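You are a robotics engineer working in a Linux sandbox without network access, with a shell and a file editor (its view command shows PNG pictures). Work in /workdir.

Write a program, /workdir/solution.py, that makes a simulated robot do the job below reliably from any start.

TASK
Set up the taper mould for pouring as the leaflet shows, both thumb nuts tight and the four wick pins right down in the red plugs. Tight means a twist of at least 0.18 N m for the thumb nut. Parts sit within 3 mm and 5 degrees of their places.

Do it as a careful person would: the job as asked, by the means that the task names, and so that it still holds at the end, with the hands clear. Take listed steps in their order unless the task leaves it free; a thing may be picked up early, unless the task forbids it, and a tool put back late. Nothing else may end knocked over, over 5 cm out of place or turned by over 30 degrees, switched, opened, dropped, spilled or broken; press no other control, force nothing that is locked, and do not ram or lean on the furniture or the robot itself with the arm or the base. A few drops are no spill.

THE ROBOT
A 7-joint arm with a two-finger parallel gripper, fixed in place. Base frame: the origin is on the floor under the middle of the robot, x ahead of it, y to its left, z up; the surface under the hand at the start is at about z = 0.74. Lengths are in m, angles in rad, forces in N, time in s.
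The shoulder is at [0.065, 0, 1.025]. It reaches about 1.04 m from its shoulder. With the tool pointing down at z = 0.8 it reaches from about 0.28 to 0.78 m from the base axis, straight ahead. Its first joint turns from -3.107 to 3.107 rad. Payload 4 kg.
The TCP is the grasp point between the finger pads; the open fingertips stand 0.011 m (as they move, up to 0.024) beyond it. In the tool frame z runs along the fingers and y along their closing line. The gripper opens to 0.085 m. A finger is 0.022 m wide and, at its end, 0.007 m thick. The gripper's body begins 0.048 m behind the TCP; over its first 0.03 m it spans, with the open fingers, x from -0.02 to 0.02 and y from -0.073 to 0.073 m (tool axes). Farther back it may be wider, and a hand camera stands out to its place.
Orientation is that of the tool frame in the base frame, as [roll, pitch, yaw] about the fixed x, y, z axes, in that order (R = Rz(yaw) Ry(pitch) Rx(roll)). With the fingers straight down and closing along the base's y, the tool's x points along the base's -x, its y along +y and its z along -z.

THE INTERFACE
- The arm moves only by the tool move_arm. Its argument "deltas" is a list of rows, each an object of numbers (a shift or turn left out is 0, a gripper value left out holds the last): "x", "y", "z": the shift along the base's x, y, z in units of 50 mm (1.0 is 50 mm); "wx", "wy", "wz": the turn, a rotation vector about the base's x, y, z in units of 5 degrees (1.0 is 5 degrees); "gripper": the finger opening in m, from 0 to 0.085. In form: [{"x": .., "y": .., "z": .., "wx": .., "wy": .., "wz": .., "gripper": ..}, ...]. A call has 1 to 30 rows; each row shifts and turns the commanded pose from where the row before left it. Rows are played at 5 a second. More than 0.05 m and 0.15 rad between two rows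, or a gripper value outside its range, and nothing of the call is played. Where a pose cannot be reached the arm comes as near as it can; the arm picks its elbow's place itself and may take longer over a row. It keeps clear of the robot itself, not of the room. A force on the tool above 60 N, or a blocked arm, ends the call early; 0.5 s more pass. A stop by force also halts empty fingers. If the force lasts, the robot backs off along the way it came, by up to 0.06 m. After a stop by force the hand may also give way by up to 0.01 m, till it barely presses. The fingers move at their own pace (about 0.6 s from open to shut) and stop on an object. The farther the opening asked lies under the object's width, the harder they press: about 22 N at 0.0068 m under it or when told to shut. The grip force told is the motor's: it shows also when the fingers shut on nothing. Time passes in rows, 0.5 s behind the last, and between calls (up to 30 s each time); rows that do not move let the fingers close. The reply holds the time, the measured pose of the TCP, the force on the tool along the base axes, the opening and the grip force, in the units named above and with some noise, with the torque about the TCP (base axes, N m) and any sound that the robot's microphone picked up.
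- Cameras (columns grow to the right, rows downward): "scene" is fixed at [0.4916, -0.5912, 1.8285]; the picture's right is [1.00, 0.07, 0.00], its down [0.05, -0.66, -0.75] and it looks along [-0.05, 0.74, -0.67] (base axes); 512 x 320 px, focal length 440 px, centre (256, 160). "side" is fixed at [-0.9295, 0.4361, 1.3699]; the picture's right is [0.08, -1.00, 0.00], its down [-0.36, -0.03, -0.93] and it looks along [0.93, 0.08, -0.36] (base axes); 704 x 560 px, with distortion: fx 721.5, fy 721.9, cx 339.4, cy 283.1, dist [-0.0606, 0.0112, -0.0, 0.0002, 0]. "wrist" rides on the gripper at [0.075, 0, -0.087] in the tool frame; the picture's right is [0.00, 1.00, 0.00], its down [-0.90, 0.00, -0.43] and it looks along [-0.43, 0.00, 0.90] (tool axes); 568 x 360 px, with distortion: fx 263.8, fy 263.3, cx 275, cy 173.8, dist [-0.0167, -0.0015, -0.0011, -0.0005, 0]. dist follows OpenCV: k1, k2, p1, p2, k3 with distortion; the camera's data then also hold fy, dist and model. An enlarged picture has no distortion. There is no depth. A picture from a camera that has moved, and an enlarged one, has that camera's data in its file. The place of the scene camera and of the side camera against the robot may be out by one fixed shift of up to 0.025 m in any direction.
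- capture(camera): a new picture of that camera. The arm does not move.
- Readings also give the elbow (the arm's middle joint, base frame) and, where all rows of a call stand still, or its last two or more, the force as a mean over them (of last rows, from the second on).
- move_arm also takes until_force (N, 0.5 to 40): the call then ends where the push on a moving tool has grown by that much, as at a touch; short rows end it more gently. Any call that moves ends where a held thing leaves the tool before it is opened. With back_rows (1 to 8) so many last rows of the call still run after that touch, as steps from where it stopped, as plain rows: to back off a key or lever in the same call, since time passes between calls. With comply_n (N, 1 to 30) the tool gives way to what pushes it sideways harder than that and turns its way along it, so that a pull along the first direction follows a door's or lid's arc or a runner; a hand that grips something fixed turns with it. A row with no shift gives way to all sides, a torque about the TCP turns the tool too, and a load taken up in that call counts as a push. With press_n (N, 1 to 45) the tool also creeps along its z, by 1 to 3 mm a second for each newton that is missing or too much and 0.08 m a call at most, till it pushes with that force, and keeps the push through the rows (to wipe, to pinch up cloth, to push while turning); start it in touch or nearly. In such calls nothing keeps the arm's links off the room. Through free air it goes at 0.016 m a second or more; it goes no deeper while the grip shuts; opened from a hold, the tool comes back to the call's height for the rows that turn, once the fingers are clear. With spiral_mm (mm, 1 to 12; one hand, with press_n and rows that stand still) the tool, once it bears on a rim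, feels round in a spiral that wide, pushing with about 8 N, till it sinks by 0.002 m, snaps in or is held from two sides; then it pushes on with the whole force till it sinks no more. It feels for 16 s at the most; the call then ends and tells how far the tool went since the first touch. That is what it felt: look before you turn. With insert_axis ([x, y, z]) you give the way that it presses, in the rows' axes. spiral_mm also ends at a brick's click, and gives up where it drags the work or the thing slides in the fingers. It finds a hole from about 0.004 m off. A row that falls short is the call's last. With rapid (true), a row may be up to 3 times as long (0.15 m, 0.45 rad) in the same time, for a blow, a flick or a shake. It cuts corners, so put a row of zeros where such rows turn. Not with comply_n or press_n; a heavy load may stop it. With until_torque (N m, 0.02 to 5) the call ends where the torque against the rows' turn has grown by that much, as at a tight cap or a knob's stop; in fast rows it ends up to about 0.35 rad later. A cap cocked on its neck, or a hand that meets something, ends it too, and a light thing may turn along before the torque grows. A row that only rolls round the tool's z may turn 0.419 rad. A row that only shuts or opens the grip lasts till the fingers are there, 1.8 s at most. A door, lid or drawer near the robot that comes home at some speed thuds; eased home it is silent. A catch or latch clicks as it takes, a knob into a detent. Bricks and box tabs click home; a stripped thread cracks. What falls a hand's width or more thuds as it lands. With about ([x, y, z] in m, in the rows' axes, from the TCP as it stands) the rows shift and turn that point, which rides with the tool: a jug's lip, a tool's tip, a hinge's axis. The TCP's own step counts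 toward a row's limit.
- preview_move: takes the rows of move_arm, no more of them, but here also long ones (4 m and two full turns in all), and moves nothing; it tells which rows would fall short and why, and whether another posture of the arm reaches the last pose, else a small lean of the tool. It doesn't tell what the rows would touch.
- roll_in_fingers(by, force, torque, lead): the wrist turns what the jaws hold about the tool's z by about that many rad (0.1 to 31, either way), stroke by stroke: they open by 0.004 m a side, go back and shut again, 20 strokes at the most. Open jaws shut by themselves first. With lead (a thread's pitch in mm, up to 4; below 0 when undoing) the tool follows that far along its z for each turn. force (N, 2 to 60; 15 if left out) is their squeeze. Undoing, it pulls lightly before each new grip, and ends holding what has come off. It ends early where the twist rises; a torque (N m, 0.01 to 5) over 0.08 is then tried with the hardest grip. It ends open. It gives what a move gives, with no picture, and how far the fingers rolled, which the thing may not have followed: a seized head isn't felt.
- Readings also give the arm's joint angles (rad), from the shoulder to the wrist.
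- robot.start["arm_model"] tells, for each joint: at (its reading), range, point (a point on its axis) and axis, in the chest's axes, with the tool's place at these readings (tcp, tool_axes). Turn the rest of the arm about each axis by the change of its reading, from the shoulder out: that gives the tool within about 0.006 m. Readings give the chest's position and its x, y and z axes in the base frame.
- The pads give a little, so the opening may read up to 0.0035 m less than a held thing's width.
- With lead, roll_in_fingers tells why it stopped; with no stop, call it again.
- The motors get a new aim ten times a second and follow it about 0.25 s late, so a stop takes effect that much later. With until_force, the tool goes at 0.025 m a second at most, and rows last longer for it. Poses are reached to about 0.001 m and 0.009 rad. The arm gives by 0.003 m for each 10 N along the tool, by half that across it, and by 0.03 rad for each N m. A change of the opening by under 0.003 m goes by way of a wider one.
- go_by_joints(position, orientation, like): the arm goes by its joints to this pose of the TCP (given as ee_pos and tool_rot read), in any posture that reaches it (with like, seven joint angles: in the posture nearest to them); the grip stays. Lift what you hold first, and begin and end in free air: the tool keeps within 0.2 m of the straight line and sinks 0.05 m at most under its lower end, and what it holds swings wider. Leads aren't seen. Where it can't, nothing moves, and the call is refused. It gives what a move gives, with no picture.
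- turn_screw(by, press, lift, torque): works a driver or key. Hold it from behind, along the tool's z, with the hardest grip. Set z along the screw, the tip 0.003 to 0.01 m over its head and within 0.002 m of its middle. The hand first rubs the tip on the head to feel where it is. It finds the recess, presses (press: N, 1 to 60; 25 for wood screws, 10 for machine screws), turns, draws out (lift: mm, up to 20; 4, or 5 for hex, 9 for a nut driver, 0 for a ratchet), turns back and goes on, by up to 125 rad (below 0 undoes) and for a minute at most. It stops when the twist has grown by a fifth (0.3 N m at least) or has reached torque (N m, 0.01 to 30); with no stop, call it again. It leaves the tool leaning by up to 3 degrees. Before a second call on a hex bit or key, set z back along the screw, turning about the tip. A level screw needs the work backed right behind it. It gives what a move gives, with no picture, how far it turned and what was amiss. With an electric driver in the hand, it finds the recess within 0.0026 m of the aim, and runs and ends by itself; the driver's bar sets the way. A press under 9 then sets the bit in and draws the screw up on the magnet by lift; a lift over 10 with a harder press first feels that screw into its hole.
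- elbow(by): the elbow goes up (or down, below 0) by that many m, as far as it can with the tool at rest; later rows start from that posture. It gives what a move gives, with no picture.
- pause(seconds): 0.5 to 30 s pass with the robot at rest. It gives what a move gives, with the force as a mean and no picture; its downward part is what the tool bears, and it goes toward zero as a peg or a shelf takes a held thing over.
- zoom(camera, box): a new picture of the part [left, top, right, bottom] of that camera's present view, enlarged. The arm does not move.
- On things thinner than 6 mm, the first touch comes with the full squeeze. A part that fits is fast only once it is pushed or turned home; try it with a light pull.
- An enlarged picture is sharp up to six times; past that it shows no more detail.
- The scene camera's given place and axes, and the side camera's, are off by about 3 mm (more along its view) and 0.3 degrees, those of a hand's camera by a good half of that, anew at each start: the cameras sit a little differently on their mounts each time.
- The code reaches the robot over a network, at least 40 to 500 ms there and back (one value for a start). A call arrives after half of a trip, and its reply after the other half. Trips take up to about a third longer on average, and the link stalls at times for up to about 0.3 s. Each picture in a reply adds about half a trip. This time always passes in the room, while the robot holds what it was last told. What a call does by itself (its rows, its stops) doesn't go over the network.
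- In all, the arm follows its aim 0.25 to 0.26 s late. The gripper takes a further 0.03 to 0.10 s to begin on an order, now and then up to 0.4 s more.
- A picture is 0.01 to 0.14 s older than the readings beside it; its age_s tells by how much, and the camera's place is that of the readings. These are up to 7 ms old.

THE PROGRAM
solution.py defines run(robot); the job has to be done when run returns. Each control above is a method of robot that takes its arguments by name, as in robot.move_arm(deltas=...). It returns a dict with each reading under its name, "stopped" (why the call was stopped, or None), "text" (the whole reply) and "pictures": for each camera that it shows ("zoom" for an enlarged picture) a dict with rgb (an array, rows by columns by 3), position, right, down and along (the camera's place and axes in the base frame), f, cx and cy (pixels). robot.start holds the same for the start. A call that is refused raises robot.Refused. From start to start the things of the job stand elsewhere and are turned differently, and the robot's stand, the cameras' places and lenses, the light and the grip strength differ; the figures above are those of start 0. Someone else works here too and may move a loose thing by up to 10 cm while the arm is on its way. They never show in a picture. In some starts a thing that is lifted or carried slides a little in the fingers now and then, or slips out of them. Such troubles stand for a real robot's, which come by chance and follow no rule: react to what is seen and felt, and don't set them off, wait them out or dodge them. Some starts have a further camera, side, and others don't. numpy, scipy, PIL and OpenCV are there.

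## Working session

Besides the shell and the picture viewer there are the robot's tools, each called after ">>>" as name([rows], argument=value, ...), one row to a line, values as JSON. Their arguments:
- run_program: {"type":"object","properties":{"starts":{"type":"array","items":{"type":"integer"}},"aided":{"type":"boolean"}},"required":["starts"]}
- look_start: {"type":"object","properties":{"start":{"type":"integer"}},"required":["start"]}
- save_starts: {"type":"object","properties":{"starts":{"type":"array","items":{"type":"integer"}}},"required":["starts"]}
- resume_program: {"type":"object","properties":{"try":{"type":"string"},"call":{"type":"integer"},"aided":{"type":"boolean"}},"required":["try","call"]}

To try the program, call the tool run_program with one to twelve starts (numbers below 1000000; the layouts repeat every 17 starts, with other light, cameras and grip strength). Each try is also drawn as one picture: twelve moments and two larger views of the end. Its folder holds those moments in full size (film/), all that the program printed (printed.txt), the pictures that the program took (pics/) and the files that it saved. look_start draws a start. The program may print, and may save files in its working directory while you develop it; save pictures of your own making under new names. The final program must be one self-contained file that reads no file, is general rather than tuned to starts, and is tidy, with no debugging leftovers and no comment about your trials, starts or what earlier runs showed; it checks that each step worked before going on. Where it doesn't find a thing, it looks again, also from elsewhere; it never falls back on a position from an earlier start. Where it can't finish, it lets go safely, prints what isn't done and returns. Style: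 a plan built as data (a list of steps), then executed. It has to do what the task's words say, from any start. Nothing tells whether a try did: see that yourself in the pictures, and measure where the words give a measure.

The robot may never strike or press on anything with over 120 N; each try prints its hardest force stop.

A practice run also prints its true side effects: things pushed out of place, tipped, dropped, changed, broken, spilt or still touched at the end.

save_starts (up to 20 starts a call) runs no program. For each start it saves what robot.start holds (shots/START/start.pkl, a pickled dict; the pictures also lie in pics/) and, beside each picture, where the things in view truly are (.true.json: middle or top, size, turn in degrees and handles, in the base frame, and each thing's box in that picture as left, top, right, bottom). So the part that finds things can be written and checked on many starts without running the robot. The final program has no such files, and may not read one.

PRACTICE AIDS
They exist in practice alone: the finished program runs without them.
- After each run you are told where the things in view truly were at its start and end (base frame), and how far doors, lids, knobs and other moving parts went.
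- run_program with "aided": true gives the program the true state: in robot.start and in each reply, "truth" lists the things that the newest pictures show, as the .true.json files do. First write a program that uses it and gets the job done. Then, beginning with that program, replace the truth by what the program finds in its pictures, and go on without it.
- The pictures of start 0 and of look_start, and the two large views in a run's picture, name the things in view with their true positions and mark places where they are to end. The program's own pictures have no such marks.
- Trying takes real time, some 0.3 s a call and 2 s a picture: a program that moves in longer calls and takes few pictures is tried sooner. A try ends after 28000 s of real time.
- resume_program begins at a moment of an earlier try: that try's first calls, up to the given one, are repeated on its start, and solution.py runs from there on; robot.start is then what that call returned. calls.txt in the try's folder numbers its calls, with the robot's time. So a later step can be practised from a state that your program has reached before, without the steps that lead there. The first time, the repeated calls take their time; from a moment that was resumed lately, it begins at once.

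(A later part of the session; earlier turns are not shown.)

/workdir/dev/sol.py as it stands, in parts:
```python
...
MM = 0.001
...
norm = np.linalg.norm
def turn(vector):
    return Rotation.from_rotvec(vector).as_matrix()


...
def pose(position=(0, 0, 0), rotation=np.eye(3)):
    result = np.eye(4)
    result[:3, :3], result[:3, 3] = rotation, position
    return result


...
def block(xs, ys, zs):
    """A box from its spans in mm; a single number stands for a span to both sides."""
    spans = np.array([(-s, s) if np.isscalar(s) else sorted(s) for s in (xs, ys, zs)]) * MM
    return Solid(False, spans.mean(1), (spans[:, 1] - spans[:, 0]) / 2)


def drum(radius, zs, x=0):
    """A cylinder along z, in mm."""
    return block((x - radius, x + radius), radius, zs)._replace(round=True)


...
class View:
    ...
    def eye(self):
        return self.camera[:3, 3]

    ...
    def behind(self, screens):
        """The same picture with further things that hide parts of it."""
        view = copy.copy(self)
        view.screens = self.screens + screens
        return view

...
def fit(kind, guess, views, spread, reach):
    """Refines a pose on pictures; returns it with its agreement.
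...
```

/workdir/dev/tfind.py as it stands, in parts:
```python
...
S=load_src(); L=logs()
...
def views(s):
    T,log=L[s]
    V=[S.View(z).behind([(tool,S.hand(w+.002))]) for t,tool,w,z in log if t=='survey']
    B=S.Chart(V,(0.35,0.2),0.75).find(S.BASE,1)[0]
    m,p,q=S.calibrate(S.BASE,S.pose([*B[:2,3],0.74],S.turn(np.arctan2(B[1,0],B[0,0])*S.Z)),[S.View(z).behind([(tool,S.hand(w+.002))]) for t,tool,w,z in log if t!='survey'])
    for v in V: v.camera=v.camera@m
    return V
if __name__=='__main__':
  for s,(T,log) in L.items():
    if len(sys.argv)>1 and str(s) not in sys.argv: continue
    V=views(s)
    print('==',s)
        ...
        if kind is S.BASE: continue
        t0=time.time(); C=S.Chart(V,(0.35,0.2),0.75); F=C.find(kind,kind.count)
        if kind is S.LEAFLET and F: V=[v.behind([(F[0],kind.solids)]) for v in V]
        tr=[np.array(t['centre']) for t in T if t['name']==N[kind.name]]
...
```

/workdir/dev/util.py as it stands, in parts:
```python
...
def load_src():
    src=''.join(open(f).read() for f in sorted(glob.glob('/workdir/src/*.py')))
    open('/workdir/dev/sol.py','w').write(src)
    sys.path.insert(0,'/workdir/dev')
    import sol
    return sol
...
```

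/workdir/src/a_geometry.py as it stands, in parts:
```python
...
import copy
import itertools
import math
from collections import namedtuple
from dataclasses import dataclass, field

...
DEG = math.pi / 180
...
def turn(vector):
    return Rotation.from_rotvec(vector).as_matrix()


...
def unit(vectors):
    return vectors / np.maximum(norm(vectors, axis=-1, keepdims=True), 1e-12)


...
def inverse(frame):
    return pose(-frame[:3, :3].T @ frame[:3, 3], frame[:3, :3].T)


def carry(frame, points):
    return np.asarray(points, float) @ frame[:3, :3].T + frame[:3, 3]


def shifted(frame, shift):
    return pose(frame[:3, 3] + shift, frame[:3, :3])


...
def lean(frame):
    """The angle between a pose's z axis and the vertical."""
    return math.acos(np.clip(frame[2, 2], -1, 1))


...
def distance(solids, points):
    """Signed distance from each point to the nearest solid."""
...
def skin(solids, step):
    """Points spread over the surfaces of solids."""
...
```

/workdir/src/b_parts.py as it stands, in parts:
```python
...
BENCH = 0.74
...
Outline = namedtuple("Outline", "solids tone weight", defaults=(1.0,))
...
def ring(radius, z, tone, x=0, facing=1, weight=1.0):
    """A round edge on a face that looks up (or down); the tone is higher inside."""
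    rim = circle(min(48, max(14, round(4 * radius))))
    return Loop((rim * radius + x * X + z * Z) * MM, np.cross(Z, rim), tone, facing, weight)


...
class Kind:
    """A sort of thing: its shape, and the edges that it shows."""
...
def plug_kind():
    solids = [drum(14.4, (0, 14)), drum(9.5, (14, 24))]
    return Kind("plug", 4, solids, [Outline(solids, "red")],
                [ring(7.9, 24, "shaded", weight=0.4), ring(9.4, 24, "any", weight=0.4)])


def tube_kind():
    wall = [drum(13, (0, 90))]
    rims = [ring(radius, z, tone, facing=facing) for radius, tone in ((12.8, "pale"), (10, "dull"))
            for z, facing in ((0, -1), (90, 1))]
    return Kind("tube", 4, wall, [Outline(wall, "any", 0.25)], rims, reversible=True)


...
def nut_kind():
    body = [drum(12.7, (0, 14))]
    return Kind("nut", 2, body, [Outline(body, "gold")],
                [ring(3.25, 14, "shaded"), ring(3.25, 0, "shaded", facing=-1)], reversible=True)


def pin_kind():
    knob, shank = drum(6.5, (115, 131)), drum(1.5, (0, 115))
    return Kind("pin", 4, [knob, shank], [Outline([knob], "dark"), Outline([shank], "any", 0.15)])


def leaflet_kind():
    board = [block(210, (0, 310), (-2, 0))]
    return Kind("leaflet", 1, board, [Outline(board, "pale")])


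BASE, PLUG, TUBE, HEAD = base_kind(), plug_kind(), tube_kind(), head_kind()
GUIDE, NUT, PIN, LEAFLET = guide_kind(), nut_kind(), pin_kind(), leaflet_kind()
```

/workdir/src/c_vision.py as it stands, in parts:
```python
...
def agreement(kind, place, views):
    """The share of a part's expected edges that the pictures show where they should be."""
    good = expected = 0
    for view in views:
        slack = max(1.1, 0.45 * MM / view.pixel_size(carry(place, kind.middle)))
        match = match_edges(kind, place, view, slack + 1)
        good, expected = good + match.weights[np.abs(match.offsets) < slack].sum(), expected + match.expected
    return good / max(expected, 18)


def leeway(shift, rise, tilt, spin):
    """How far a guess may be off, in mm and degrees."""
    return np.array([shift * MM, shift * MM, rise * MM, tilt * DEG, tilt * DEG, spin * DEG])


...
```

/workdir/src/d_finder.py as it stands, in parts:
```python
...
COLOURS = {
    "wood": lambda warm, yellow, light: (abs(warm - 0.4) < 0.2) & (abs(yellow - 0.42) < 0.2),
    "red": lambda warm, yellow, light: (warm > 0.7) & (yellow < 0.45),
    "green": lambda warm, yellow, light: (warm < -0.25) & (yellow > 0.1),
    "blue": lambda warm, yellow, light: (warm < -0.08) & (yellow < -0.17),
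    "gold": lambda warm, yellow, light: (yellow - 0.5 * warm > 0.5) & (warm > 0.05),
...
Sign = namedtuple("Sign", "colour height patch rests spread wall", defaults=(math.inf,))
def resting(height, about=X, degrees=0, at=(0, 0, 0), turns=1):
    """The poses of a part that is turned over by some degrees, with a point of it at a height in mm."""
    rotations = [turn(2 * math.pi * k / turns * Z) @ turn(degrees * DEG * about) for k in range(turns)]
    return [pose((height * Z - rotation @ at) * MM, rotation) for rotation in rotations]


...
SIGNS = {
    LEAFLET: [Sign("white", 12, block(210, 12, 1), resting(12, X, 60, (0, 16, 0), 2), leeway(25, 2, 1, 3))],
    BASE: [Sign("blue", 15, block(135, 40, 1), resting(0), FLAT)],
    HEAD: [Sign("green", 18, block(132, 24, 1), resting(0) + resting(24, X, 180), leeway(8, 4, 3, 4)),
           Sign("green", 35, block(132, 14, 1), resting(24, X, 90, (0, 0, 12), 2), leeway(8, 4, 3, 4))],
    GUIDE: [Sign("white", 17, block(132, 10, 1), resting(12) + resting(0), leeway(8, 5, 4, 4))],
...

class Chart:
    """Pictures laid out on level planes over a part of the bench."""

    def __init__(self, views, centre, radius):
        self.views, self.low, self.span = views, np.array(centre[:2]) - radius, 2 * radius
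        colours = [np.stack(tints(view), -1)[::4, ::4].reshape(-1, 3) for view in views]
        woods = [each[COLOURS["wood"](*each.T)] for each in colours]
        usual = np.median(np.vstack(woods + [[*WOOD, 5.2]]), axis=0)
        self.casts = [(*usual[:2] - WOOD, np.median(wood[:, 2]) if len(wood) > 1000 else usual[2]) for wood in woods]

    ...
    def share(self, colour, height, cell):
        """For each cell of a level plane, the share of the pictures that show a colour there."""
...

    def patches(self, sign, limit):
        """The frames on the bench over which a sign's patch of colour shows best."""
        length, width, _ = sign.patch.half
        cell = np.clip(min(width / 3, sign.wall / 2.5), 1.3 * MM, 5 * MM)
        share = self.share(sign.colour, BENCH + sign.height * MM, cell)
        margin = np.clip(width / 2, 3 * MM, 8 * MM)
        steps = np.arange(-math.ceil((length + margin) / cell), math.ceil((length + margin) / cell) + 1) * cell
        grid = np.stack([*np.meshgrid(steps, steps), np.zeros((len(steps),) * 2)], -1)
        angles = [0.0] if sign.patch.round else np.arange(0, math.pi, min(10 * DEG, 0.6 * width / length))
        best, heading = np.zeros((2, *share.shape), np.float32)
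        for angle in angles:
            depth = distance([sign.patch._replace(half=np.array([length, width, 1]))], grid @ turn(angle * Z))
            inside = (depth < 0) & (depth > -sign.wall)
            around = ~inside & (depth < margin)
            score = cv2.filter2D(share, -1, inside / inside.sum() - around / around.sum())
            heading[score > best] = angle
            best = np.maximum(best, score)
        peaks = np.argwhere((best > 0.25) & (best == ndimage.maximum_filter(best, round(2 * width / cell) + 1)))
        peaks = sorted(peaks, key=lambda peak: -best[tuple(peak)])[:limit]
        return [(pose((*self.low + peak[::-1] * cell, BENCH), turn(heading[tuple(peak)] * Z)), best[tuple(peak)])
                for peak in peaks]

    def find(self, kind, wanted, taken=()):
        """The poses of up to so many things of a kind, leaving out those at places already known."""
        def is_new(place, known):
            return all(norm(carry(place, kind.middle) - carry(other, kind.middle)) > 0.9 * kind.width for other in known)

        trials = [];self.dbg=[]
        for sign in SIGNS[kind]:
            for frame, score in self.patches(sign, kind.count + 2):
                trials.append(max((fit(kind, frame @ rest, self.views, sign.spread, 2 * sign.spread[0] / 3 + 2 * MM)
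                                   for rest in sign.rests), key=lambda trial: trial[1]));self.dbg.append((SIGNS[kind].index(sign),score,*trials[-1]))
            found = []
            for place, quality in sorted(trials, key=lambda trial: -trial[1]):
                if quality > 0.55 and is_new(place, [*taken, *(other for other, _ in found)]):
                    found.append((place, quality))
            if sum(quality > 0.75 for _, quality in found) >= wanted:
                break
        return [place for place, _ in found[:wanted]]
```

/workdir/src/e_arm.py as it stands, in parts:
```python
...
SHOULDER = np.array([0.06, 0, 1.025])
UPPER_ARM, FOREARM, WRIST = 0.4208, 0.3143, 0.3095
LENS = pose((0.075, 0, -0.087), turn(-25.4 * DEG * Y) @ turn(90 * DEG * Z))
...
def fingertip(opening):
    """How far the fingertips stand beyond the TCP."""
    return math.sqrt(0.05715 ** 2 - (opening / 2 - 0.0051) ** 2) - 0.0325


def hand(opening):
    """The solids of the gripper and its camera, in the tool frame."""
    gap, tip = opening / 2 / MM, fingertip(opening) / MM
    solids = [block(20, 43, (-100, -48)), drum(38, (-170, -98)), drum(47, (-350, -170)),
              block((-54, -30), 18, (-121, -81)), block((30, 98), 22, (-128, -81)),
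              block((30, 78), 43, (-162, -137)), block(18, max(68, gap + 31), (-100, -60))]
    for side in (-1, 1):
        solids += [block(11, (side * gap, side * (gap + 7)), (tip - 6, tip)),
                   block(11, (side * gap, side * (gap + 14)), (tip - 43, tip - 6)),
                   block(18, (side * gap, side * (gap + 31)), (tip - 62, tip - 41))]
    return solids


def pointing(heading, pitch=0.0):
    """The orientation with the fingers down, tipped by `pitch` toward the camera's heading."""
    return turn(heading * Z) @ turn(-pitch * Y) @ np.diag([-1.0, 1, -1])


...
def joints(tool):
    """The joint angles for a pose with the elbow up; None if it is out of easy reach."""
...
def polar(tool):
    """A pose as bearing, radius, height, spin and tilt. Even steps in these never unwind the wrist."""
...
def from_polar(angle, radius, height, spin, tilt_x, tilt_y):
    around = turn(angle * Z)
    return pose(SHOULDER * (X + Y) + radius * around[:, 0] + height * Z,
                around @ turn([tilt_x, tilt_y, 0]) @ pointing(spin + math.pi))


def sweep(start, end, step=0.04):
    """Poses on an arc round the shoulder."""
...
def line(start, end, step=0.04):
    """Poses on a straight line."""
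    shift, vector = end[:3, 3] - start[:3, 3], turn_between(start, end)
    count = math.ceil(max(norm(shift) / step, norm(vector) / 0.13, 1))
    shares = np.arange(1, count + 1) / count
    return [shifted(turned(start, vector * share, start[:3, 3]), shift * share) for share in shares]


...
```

View /tmp/m1.png

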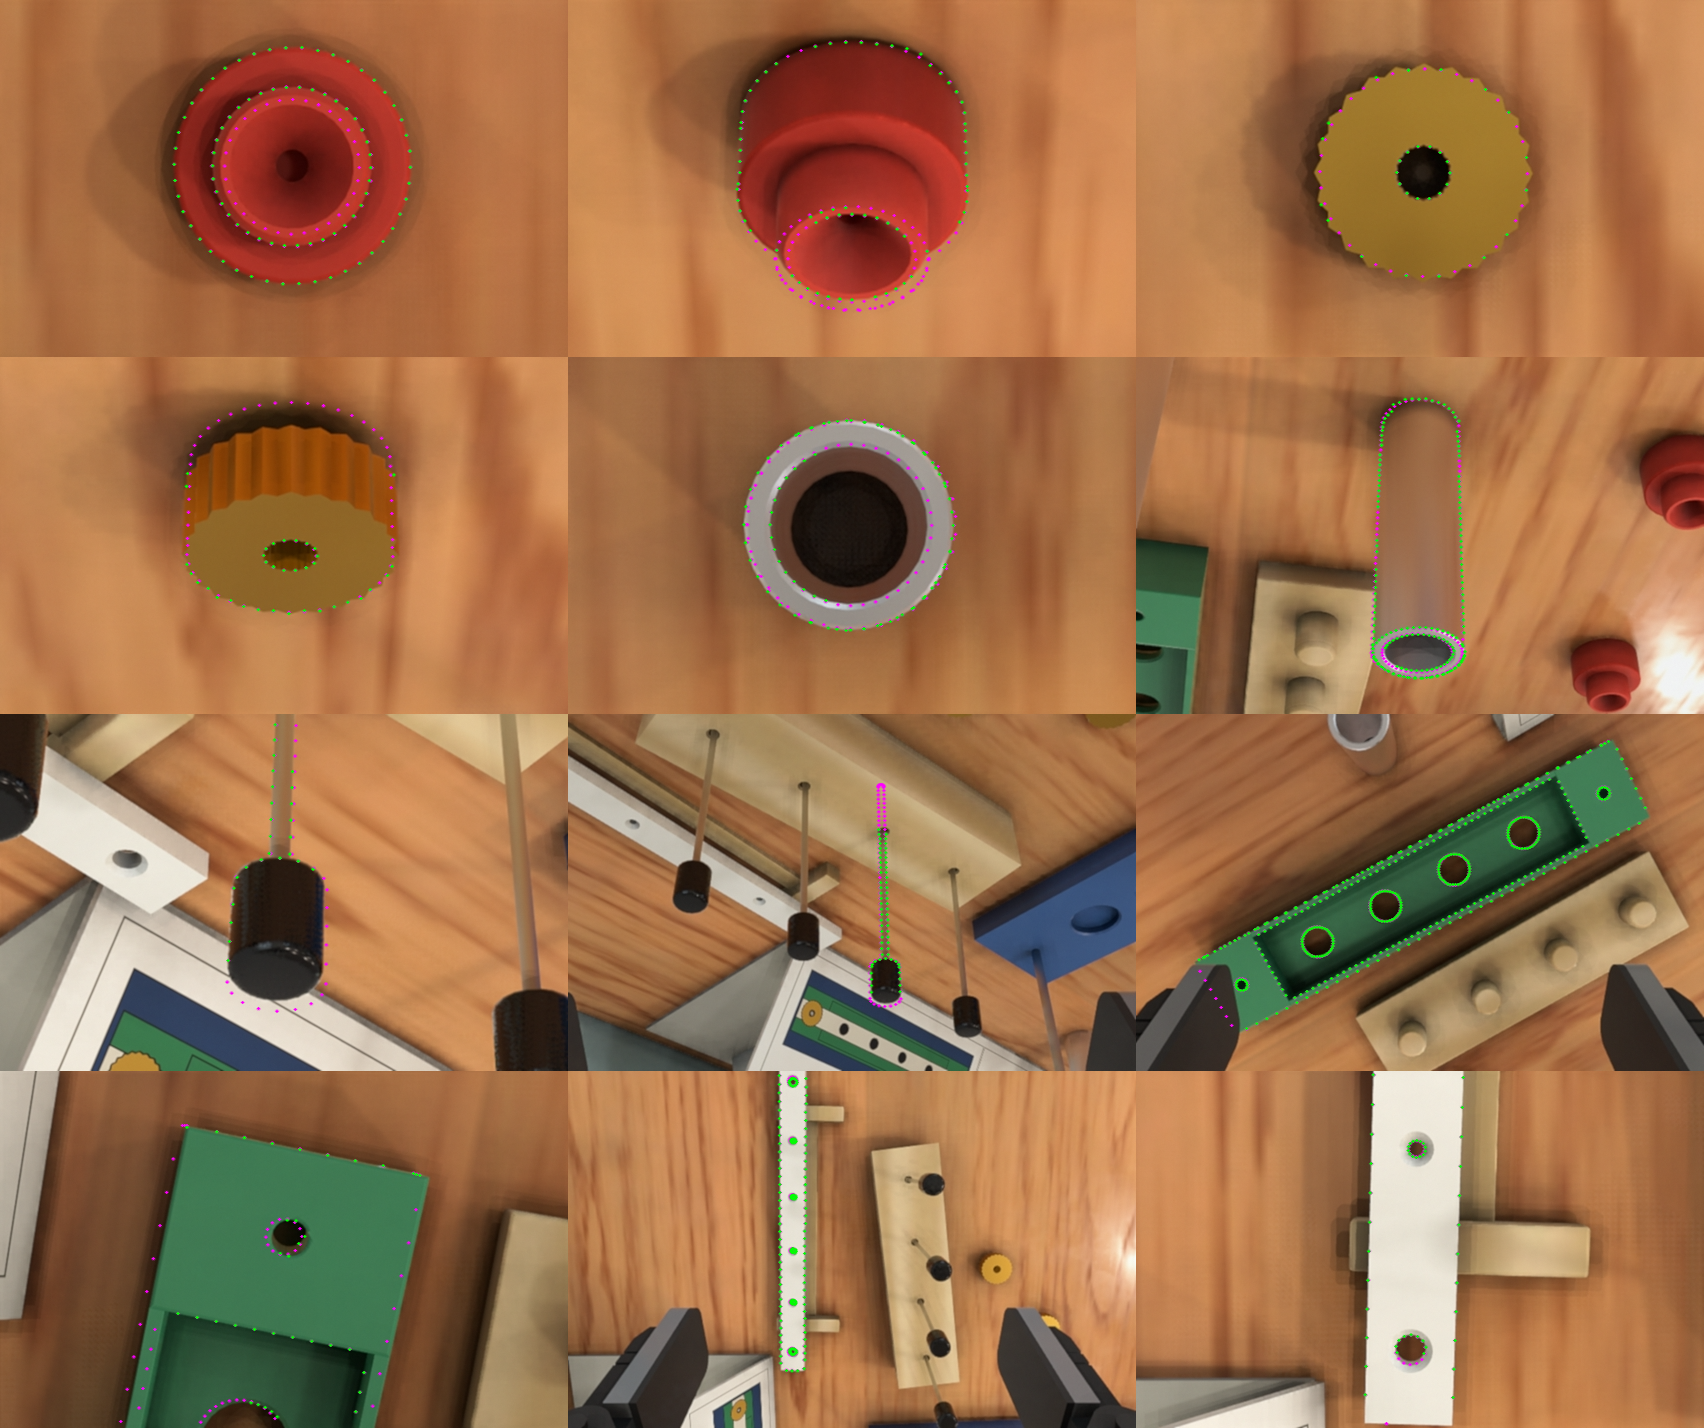

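```bash
cd /workdir && python3 - <<'EOF'
s=open('/workdir/src/b_parts.py').read()
s=s.replace('''    solids = [drum(14.4, (0, 14)), drum(9.5, (14, 24))]
    return Kind("plug", 4, solids, [Outline(solids, "red")],
                [ring(7.9, 24, "shaded", weight=0.4), ring(9.4, 24, "any", weight=0.4)])''','''    solids = [drum(14.4, (0, 14)), drum(9.5, (14, 20.5)), drum(8.4, (20.5, 23.8))]
    return Kind("plug", 4, solids, [Outline(solids, "red")], [ring(7.5, 23.8, "shaded", weight=0.4)])''')
s=s.replace('((12.8, "pale"), (10, "dull"))','((12.8, "pale"), (9.6, "dull"))')
s=s.replace('''    body = [drum(12.7, (0, 14))]
    return Kind("nut", 2, body, [Outline(body, "gold")],
                [ring(3.25, 14, "shaded"), ring(3.25, 0, "shaded", facing=-1)], reversible=True)''','''    solids = [drum(12.7, (4, 14)), drum(7, (0, 4))]
    return Kind("nut", 2, solids, [Outline(solids, "gold")],
                [ring(3.25, 14, "shaded"), ring(3.25, 0, "shaded", facing=-1)])''')
s=s.replace("drum(6.5, (115, 131)), drum(1.5, (0, 115))","drum(6.3, (117, 130.7)), drum(1.5, (0, 117))").replace('Outline([shank], "any", 0.15)','Outline([shank], "any", 0.1)')
s=s.replace('''    return Kind("leaflet", 1, board, [Outline(board, "pale")])''','''    return Kind("leaflet", 1, board, [Outline(board, "pale")])''')
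open('/workdir/src/b_parts.py','w').write(s)
s=open('/workdir/src/c_vision.py').read()
s=s.replace("max(1.1, 0.45 * MM","max(1.1, 0.6 * MM")
open('/workdir/src/c_vision.py','w').write(s)
s=open('/workdir/src/d_finder.py').read()
s=s.replace('''    "red": lambda''','''    "foreign": lambda *tint: ~COLOURS["wood"](*tint),
    "red": lambda''')
s=s.replace('Sign("white", 12, block(210, 12, 1), resting(12, X, 60, (0, 16, 0), 2), leeway(25, 2, 1, 3))','Sign("foreign", 10, block(215, 20, 1), resting(25, X, 60, (0, 29, 0), 2), leeway(40, 2, 1, 3))')
s=s.replace('''    def __init__(self, views, centre, radius):
        self.views, self.low, self.span = views, np.array(centre[:2]) - radius, 2 * radius''','''    def __init__(self, views, centre, radius, bench=None):
        self.views, self.bench = views, bench
        self.low, self.span = np.array(centre[:2]) - radius, 2 * radius''')
s=s.replace('''    def patches(self, sign, limit):''','''    def bench_under(self, point):
        """The outline of the bench that a point stands on."""
        points = self.points(BENCH, 5 * MM)[..., :2]
        labels, _ = ndimage.label(ndimage.binary_opening(self.share("wood", BENCH, 5 * MM) > 0.6, iterations=3))
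        near = labels[(norm(points - point[:2], axis=-1) < 0.2) & (labels > 0)]
        return cv2.convexHull(points[labels == np.bincount(near).argmax()].astype(np.float32))

    def patches(self, sign, limit):''')
a=s.index("        peaks = np.argwhere"); b=s.index("    def find(")
s=s[:a]+'''        peaks = np.argwhere((best > 0.3) & (best == ndimage.maximum_filter(best, round(2 * width / cell) + 1)))
        frames = [(pose((*self.low + peak[::-1] * cell, BENCH), turn(heading[tuple(peak)] * Z)), best[tuple(peak)])
                  for peak in sorted(peaks, key=lambda peak: -best[tuple(peak)])]
        return [each for each in frames if self.bench is None or within(self.bench, each[0][:3, 3]) > 0][:limit]

'''+s[b:]
s=s.replace('''class Chart:''','''def within(polygon, point):
    """How far inside a level polygon a point lies."""
    return cv2.pointPolygonTest(polygon, (float(point[0]), float(point[1])), True)


class Chart:''')
s=s.replace("kind.count + 2):","kind.count + 3):")
open('/workdir/src/d_finder.py','w').write(s)
s=open('/workdir/dev/tfind.py').read()
s=s.replace("    return V\n","    return V,S.Chart(V,(0.35,0.2),0.75).bench_under(p[:3,3])\n").replace("V=views(s)","V,bench=views(s)").replace("C=S.Chart(V,(0.35,0.2),0.75);","C=S.Chart(V,(0.35,0.2),0.75,bench);").replace("(F[0],kind.solids)","(F[0],[S.block(218,(-6,315),(-2,14))])")
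open('/workdir/dev/tfind.py','w').write(s)
EOF
python3 dev/tfind.py 56 66 51 58
```

```text
== 58
 leaflet 1 4s *0:0.46/0.79(999,60) 0:0.43/0.43(999,60) 0:0.48/0.32(999,60)
 head    1 2s *0:0.60/0.94(4,1)
 guide   1 4s *0:0.48/0.83(2,2)
 plug    4 8s *0:0.78/0.88(2,0) *0:0.75/0.78(1,1) *0:0.73/0.77(1,1) *0:0.65/0.64(1,1) 1:0.77/0.51(1,95) 1:0.73/0.53(3,97)
 nut     2 1s *0:0.77/0.92(199,0) *0:0.74/0.84(2,0)
 tube    4 2s *0:0.78/0.87(3,1) *0:0.75/0.81(2,1) *0:0.72/0.84(3,0) *0:0.74/0.76(2,1) 0:0.31/0.21(568,0) 0:0.31/0.09(431,0)
 pin     4 20s *0:0.70/0.81(3,0) *1:0.77/0.59(89,88) *0:0.68/0.62(2,1) 0:0.69/0.57(1,0) 0:0.69/0.48(186,0) *1:0.52/0.59(728,88)
== 51
 leaflet 1 4s *0:0.48/0.92(999,60) 0:0.45/0.38(999,60) 0:0.45/0.22(999,59)
 head    1 2s *0:0.47/0.97(4,0)
 guide   1 4s *0:0.51/0.96(1,2)
 plug    4 2s *0:0.78/0.93(1,0) *0:0.74/0.91(1,0) *0:0.74/0.90(2,0) *0:0.76/0.85(7,180)
 nut     2 1s *0:0.74/0.96(2,0) *0:0.74/0.90(141,0)
 tube    4 6s *1:0.76/0.90(3,1) 0:0.77/0.87(3,1) 0:0.71/0.90(3,1) *0:0.73/0.87(2,0) *0:0.76/0.72(3,0) *1:0.63/0.87(3,1)
 pin     4 18s *0:0.73/0.73(1,0) *0:0.70/0.75(2,0) *0:0.70/0.70(2,0) *0:0.80/0.61(635,0) 0:0.65/0.59(2,1) 1:0.64/0.47(732,88)
== 56
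 leaflet 1 4s *0:0.35/1.00(999,60) 0:0.43/0.36(999,60) 0:0.35/0.38(999,60)
 head    1 3s *0:0.52/0.94(3,0) 0:0.36/0.31(66,2) 0:0.34/0.32(75,1)
 guide   1 4s *0:0.63/0.95(2,4)
 plug    4 2s *0:0.78/0.89(2,0) *0:0.75/0.92(2,0) *0:0.70/0.92(2,1) *0:0.64/0.78(3,0)
 nut     1 3s *0:0.71/0.92(162,0) 1:0.61/0.34(163,87) 1:0.33/0.24(13,91) 1:0.33/0.14(22,90)
 tube    4 6s *0:0.76/0.89(2,0) 0:0.74/0.91(3,1) 1:0.72/0.92(4,0) *0:0.70/0.92(4,0) 1:0.70/0.86(5,0) *2:0.47/0.92(2,57)
 pin     4 22s *0:0.68/0.84(3,1) *0:0.69/0.82(2,1) *0:0.67/0.84(1,0) *0:0.68/0.74(3,1) 1:0.60/0.44(628,88) 1:0.58/0.44(475,89)
== 66
 leaflet 0 3s 0:0.46/0.49(999,59) 0:0.44/0.42(999,60) 0:0.33/0.49(999,60)
 head    0 3s 
 guide   1 5s *0:0.61/0.98(2,5) 0:0.45/0.39(166,7) 0:0.53/0.28(227,1)
 plug    0 1s 
 nut     2 1s *0:0.69/0.97(1,0) *0:0.70/0.93(87,0)
 tube    3 6s 0:0.77/0.84(0,0) *1:0.72/0.87(7,1) *0:0.55/0.92(2,1) *2:0.51/0.58(108,92) 2:0.54/0.52(137,95) 2:0.56/0.46(117,93)
 pin     4 1s *0:0.74/0.86(2,0) *0:0.74/0.85(2,1) *0:0.71/0.85(1,1) *0:0.68/0.80(2,1) 0:0.38/0.49(329,0) 0:0.45/0.40(263,0)
```

```bash
cd /workdir && python3 - <<'EOF'
s=open('/workdir/src/a_geometry.py').read()
s=s.replace('''    return Rotation.from_rotvec(vector).as_matrix()
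''','''    return cv2.Rodrigues(np.array(vector, float))[0]
''')
s=s.replace("import itertools\n","import functools\n").replace("from dataclasses import dataclass, field","from dataclasses import dataclass")
open('/workdir/src/a_geometry.py','w').write(s)
s=open('/workdir/src/b_parts.py').read()
s=s.replace('Outline([shank], "any", 0.1)','Outline([shank], "any", 0.04)')
open('/workdir/src/b_parts.py','w').write(s)
s=open('/workdir/src/d_finder.py').read()
s=s.replace('''        near = labels[(norm(points - point[:2], axis=-1) < 0.2) & (labels > 0)]
        return cv2.convexHull(points[labels == np.bincount(near).argmax()].astype(np.float32))''','''        near = labels[(norm(points - point[:2], axis=-1) < 0.2) & (labels > 0)]
        return cv2.convexHull(points[np.isin(labels, near)].astype(np.float32))''')
a=s.index("    def find(")
s=s[:a]+'''    def find(self, kind, wanted, taken=(), signs=None):
        """The poses of up to so many things of a kind, leaving out those at places already known."""
        trials = []
        for sign in signs or SIGNS[kind]:
            for frame in self.patches(sign, kind.count + 3):
                reach = 2 * sign.spread[0] / 3 + 2 * MM
                fits = [fit(kind, frame @ rest, self.views, sign.spread, reach) for rest in sign.rests]
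                trials.append(max(fits, key=lambda trial: trial[1] + 0.1 * (lean(trial[0]) < 10 * DEG)))
            found = []
            for place, quality in sorted(trials, key=lambda trial: -trial[1]):
                if quality > 0.55 and not any(coincide(kind, place, other) for other in [*taken, *found]):
                    found.append(place)
                    if len(found) == wanted and quality > 0.7:
                        return found
        return found[:wanted]


'''
s=s.replace('''        frames = [(pose((*self.low + peak[::-1] * cell, BENCH), turn(heading[tuple(peak)] * Z)), best[tuple(peak)])
                  for peak in sorted(peaks, key=lambda peak: -best[tuple(peak)])]
        return [each for each in frames if self.bench is None or within(self.bench, each[0][:3, 3]) > 0][:limit]''','''        frames = [pose((*self.low + peak[::-1] * cell, BENCH), turn(heading[tuple(peak)] * Z))
                  for peak in sorted(peaks, key=lambda peak: -best[tuple(peak)])]
        return [frame for frame in frames if self.bench is None or within(self.bench, frame[:3, 3]) > 0][:limit]''')
s=s.replace('''class Chart:''','''def coincide(kind, place, other):
    return norm(carry(place, kind.middle) - carry(other, kind.middle)) < 0.9 * kind.width


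class Chart:''')
s=s.replace('''    def patches(self, sign, limit):''','''    def fixtures(self):
        """Points on the beech racks and rests: the wide ones stand high, the slim ones low."""
        cell = 4 * MM
        points, beech = self.points(BENCH, cell), self.share("beech", BENCH + 15 * MM, cell) > 0.6
        beech = ndimage.binary_opening(beech) & (ndimage.uniform_filter(self.share("wood", BENCH, cell), 40) > 0.3)
        wide = ndimage.binary_opening(ndimage.binary_closing(beech, iterations=3), np.ones((6, 6)))
        return np.vstack([points[beech] + 10 * MM * Z] + [points[wide] + height * MM * Z for height in (23, 36)])

    def clearings(self):
        """Points on the bench, and how far the bare wood reaches round each."""
        cell = 5 * MM
        points, bare = self.points(BENCH, cell), self.share("wood", BENCH, cell) > 0.6
        room = ndimage.distance_transform_edt(bare) * cell
        spots = [(point, free) for point, free in zip(points[::4, ::4].reshape(-1, 3), room[::4, ::4].ravel())
                 if free > 0.02 and within(self.bench, point) > 0.02]
        return np.array([point for point, _ in spots]), np.array([free for _, free in spots])

    def patches(self, sign, limit):''')
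open('/workdir/src/d_finder.py','w').write(s)
s=open('/workdir/src/e_arm.py').read()
s=s.replace("def hand(opening):","@functools.lru_cache(maxsize=64)\ndef hand(opening):")
s=s.replace('''def pointing(''','''@functools.lru_cache(maxsize=64)
def hand_corners(opening):
    return skin(hand(opening), 0.05)


def pointing(''')
open('/workdir/src/e_arm.py','w').write(s)
EOF
cat > src/f_planner.py <<'EOF'
# ---------------------------------------------------------------------------------------------------
# Choosing grips and ways
# ---------------------------------------------------------------------------------------------------

Hold = namedtuple("Hold", "tool width cost square")
Stance = namedtuple("Stance", "cost tool opening")
NO_STANCE = Stance(math.inf, None, None)
OVERHEAD = 0.915


def holds(kind, face, xs, zs, angles, width=None, site=np.eye(4), lever=1.0):
    """Ways to hold a part, as tool poses in its frame.

    The fingers close along the site's y on a `face` (half its length and its span of heights) and come
    down at one of the angles, with their tips at one of xs and zs. An off-centre grip costs 1 per `lever`.
    """
    width = width or kind.width
    half, low, high = face
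    core = np.array([(x, 0, z) for x in np.arange(-half, half + 1, 2) for z in np.arange(low + 0.5, high)]) * MM
    result = []
    for angle, x, z in itertools.product(angles, xs, zs):
        rotation = pointing(0, angle * DEG)
        tip = pose((x * MM, 0, z * MM), rotation)
        local = carry(inverse(tip), core)
        touched = core[(np.abs(local[:, 0]) < 8.5 * MM) & (local[:, 2] < 0) & (local[:, 2] > -30 * MM), 2]
        tool = site @ shifted(tip, -fingertip(width) * rotation[:, 2])
        if len(touched) > 4 and distance(hand(width + 8 * MM), carry(inverse(tool), kind.skin)).min() > 0.8 * MM:
            contact = min(1, np.ptp(touched) / (min(high - low - 1, 20) * MM))
            offset = norm((site @ tip)[:2, 3])
            result.append(Hold(tool, width, 2 * (1 - contact) + offset / lever, angle == 0 and offset < 1 * MM))
    return result


def both(*values):
    return [0] + [side * value for value in values for side in (-1, 1)]


STEEP, OVER = both(15, 30, 45, 60), [-150, -135, -120, 120, 135, 150]
HOLDS = {
    PLUG: holds(PLUG, (0, 0, 14), both(5), (4.5, 6, 7.7, 9.5, 11), STEEP + OVER, lever=0.02),
    TUBE: holds(TUBE, (0, 45, 90), both(6), (66, 74), STEEP, lever=0.02),
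    HEAD: holds(HEAD, (130, 0, 24), both(25, 50, 75), (5, 9, 13), both(15, 30, 45), lever=0.03)
    + holds(HEAD, (20, 9, 24), both(5), (11, 13.5, 16), both(15, 30, 40), 36 * MM,
            pose((0.114, 0, 0), turn(90 * DEG * Z)), lever=0.03),
    GUIDE: holds(GUIDE, (130, 0, 8), both(20, 40, 60, 80), (1.6, 3.5), both(10, 20), lever=0.1),
    NUT: holds(NUT, (0, 4, 14), both(5), (3.5, 5.5, 7.5, 9.5), STEEP + OVER, lever=0.02),
    PIN: holds(PIN, (0, 117, 131), both(3), (113, 116, 119, 122), STEEP, lever=0.02),
}


def twins(kind, place):
    """The poses that leave a thing as it is and keep its y level."""
    places, count = [place], 2
    if kind.reversible:
        places.append(place @ pose(2 * kind.middle, turn(math.pi * X)))
    if kind.round and abs(place[2, 2]) > math.cos(10 * DEG):
        count = 24
    elif kind.round:
        places = [each @ pose(rotation=turn(math.atan2(each[2, 1], each[2, 0]) * Z)) for each in places]
    return [each @ pose(rotation=turn(2 * math.pi * k / count * Z)) for each in places for k in range(count)]


def lowest(tool, opening):
    return carry(tool, hand_corners(opening))[:, 2].min()


def clearance(frame, solids, points):
    """How near some points come to solids in a frame, up to 30 mm."""
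    local = carry(inverse(frame), points)
    low = np.min([solid.centre - solid.half for solid in solids], axis=0) - 0.03
    high = np.max([solid.centre + solid.half for solid in solids], axis=0) + 0.03
    return distance(solids, local[((local > low) & (local < high)).all(1)]).min(initial=0.03)


def stance(kind, place, hold, obstacles, rise, margins):
    """The best tool pose and opening for a hold on a part at a place, from where it must lift by `rise`."""
    best = NO_STANCE
    for twin in twins(kind, place):
        tool = twin @ hold.tool
        tilt = math.acos(np.clip(-tool[2, 2], -1, 1))
        floor = lowest(tool, hold.width)
        if tilt > 52 * DEG or abs(tool[2, 1]) > 0.25 or floor < BENCH + 1.2 * MM:
            continue
        angles = joints(tool)
        if angles is None or joints(shifted(tool, rise * Z)) is None:
            continue
        cost = (tilt / (25 * DEG)) ** 2 + tilt + 0.04 * angles[6] ** 2
        if cost >= best.cost:
            continue
        lens, middle = carry(shifted(tool, 0.03 * Z), LENS[:3, 3]), tool[:3, 3] + 0.02 * tool[:3, 2]
        near = obstacles[obstacles[:, 2] > floor - 1 * MM]
        shares = np.clip((near - middle) @ (lens - middle) / norm(lens - middle) ** 2, 0.2, 1)
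        cost += 0.5 * (norm(near - middle - shares[:, None] * (lens - middle), axis=1).min(initial=1) < 0.012)
        for margin in margins:
            opening = hold.width + 2 * margin
            room = clearance(tool, hand(opening), near)
            total = cost + 3 * (1 - min(room, 0.012) / 0.012) ** 2 + 100 * (margins[0] - margin)
            if room > 1.5 * MM and total < best.cost:
                best = Stance(total, tool, opening)
    return best


Transfer = namedtuple("Transfer", "cost hold pick drop")
NO_TRANSFER = Transfer(math.inf, None, None, None)


def transfer(kind, start, end, options, obstacles, rises):
    """The best of some holds for taking a part from one place to another."""
    here, there = (obstacles[norm(obstacles[:, :2] - place[:2, 3], axis=1) < 0.42] for place in (start, end))
    best = NO_TRANSFER
    for hold in sorted(options, key=lambda hold: hold.cost):
        if hold.cost >= best.cost:
            break
        pick = stance(kind, start, hold, here, rises[0], (9 * MM, 4.5 * MM))
        if hold.cost + pick.cost < best.cost:
            drop = stance(kind, end, hold, there, rises[1], (4 * MM,))
            if hold.cost + pick.cost + drop.cost < best.cost:
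                best = Transfer(hold.cost + pick.cost + drop.cost, hold, pick, drop)
    return best


def within_reach(tool):
    """The pose, drawn in toward the shoulder as far as it takes to reach it."""
    for _ in range(60):
        if norm(tool[:3, 3] - WRIST * tool[:3, 2] - SHOULDER) < UPPER_ARM + FOREARM - 0.0121:
            break
        tool = shifted(tool, -0.005 * unit((tool[:3, 3] - SHOULDER) * (X + Y)))
    return tool


def way(start, end, solids, obstacles, step):
    """Poses that lead up from one pose, across over everything, and down to another."""
    corners = skin(solids, 0.05)

    def raised(tool, height):
        return within_reach(shifted(tool, max(0, height - carry(tool, corners)[:, 2].min()) * Z))

    best = (-math.inf, None)
    for height, radius in itertools.product(np.arange(OVERHEAD, 1.05, 0.03), (math.inf, 0.45)):
        first, last = raised(start, height), raised(end, height)
        stops = [first] + [from_polar(*np.minimum(polar(tool), [9, radius, 9, 9, 9, 9])) for tool in (first, last)]
        across = [raised(tool, height) for a, b in zip(stops, stops[1:] + [last]) for tool in sweep(a, b, step)]
        room = min(clearance(tool, solids, obstacles[obstacles[:, 2] > OVERHEAD - 0.01]) for tool in across)
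        if room > best[0]:
            best = (room, line(start, first, step) + across + line(last, end, step))
        if room > 0.025:
            break
    return best[1]


EOF
sed -i 's/^import functools$/import functools\nimport itertools/' src/a_geometry.py
cat > dev/tplan.py <<'EOF'
import sys; sys.path.insert(0,'/workdir/dev')
from util import *
import time
t0=time.time(); S=load_src(); print('load %.1f'%(time.time()-t0),{k.name:len(v) for k,v in S.HOLDS.items()})
from tfind import views,L
for s in L:
    if len(sys.argv)>1 and str(s) not in sys.argv: continue
    V,bench=views(s); things=[]
    for kind in S.SIGNS:
        C=S.Chart(V,(0.35,0.2),0.75,bench); F=C.find(kind,kind.count)
        if kind is S.LEAFLET and F: V=[v.behind([(F[0],[S.block(218,(-6,315),(-2,14))])]) for v in V]
        things+=[(kind,p) for p in F]
    fx=C.fixtures(); pts,room=C.clearings()
    pickle.dump(([(k.name,p) for k,p in things],fx,pts,room),open(f'/tmp/w{s}.pkl','wb'))
    print(s,[(k.name,sum(a is k for a,_ in things)) for k in S.SIGNS if sum(a is k for a,_ in things)!=k.count],len(fx),len(pts))
EOF
cd dev; time python3 tplan.py
```

```text
load 2.7 {'plug': 141, 'tube': 42, 'head': 175, 'guide': 90, 'nut': 101, 'pin': 100}
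52 [('head', 0)] 7065 966
53 [] 6094 903
57 [] 7458 885
58 [] 8122 998Traceback (most recent call last):
  File "/workdir/dev/tplan.py", line 8, in <module>
    V,bench=views(s); things=[]
            ~~~~~^^^
  File "/workdir/dev/tfind.py", line 9, in views
    B=S.Chart(V,(0.35,0.2),0.75).find(S.BASE,1)[0]
      ~~~~~~~~~~~~~~~~~~~~~~~~~~~~~~~~~~~~~~~~~^^^
IndexError: list index out of range

real	2m12.779s
user	2m12.926s
sys	0m1.458s
```

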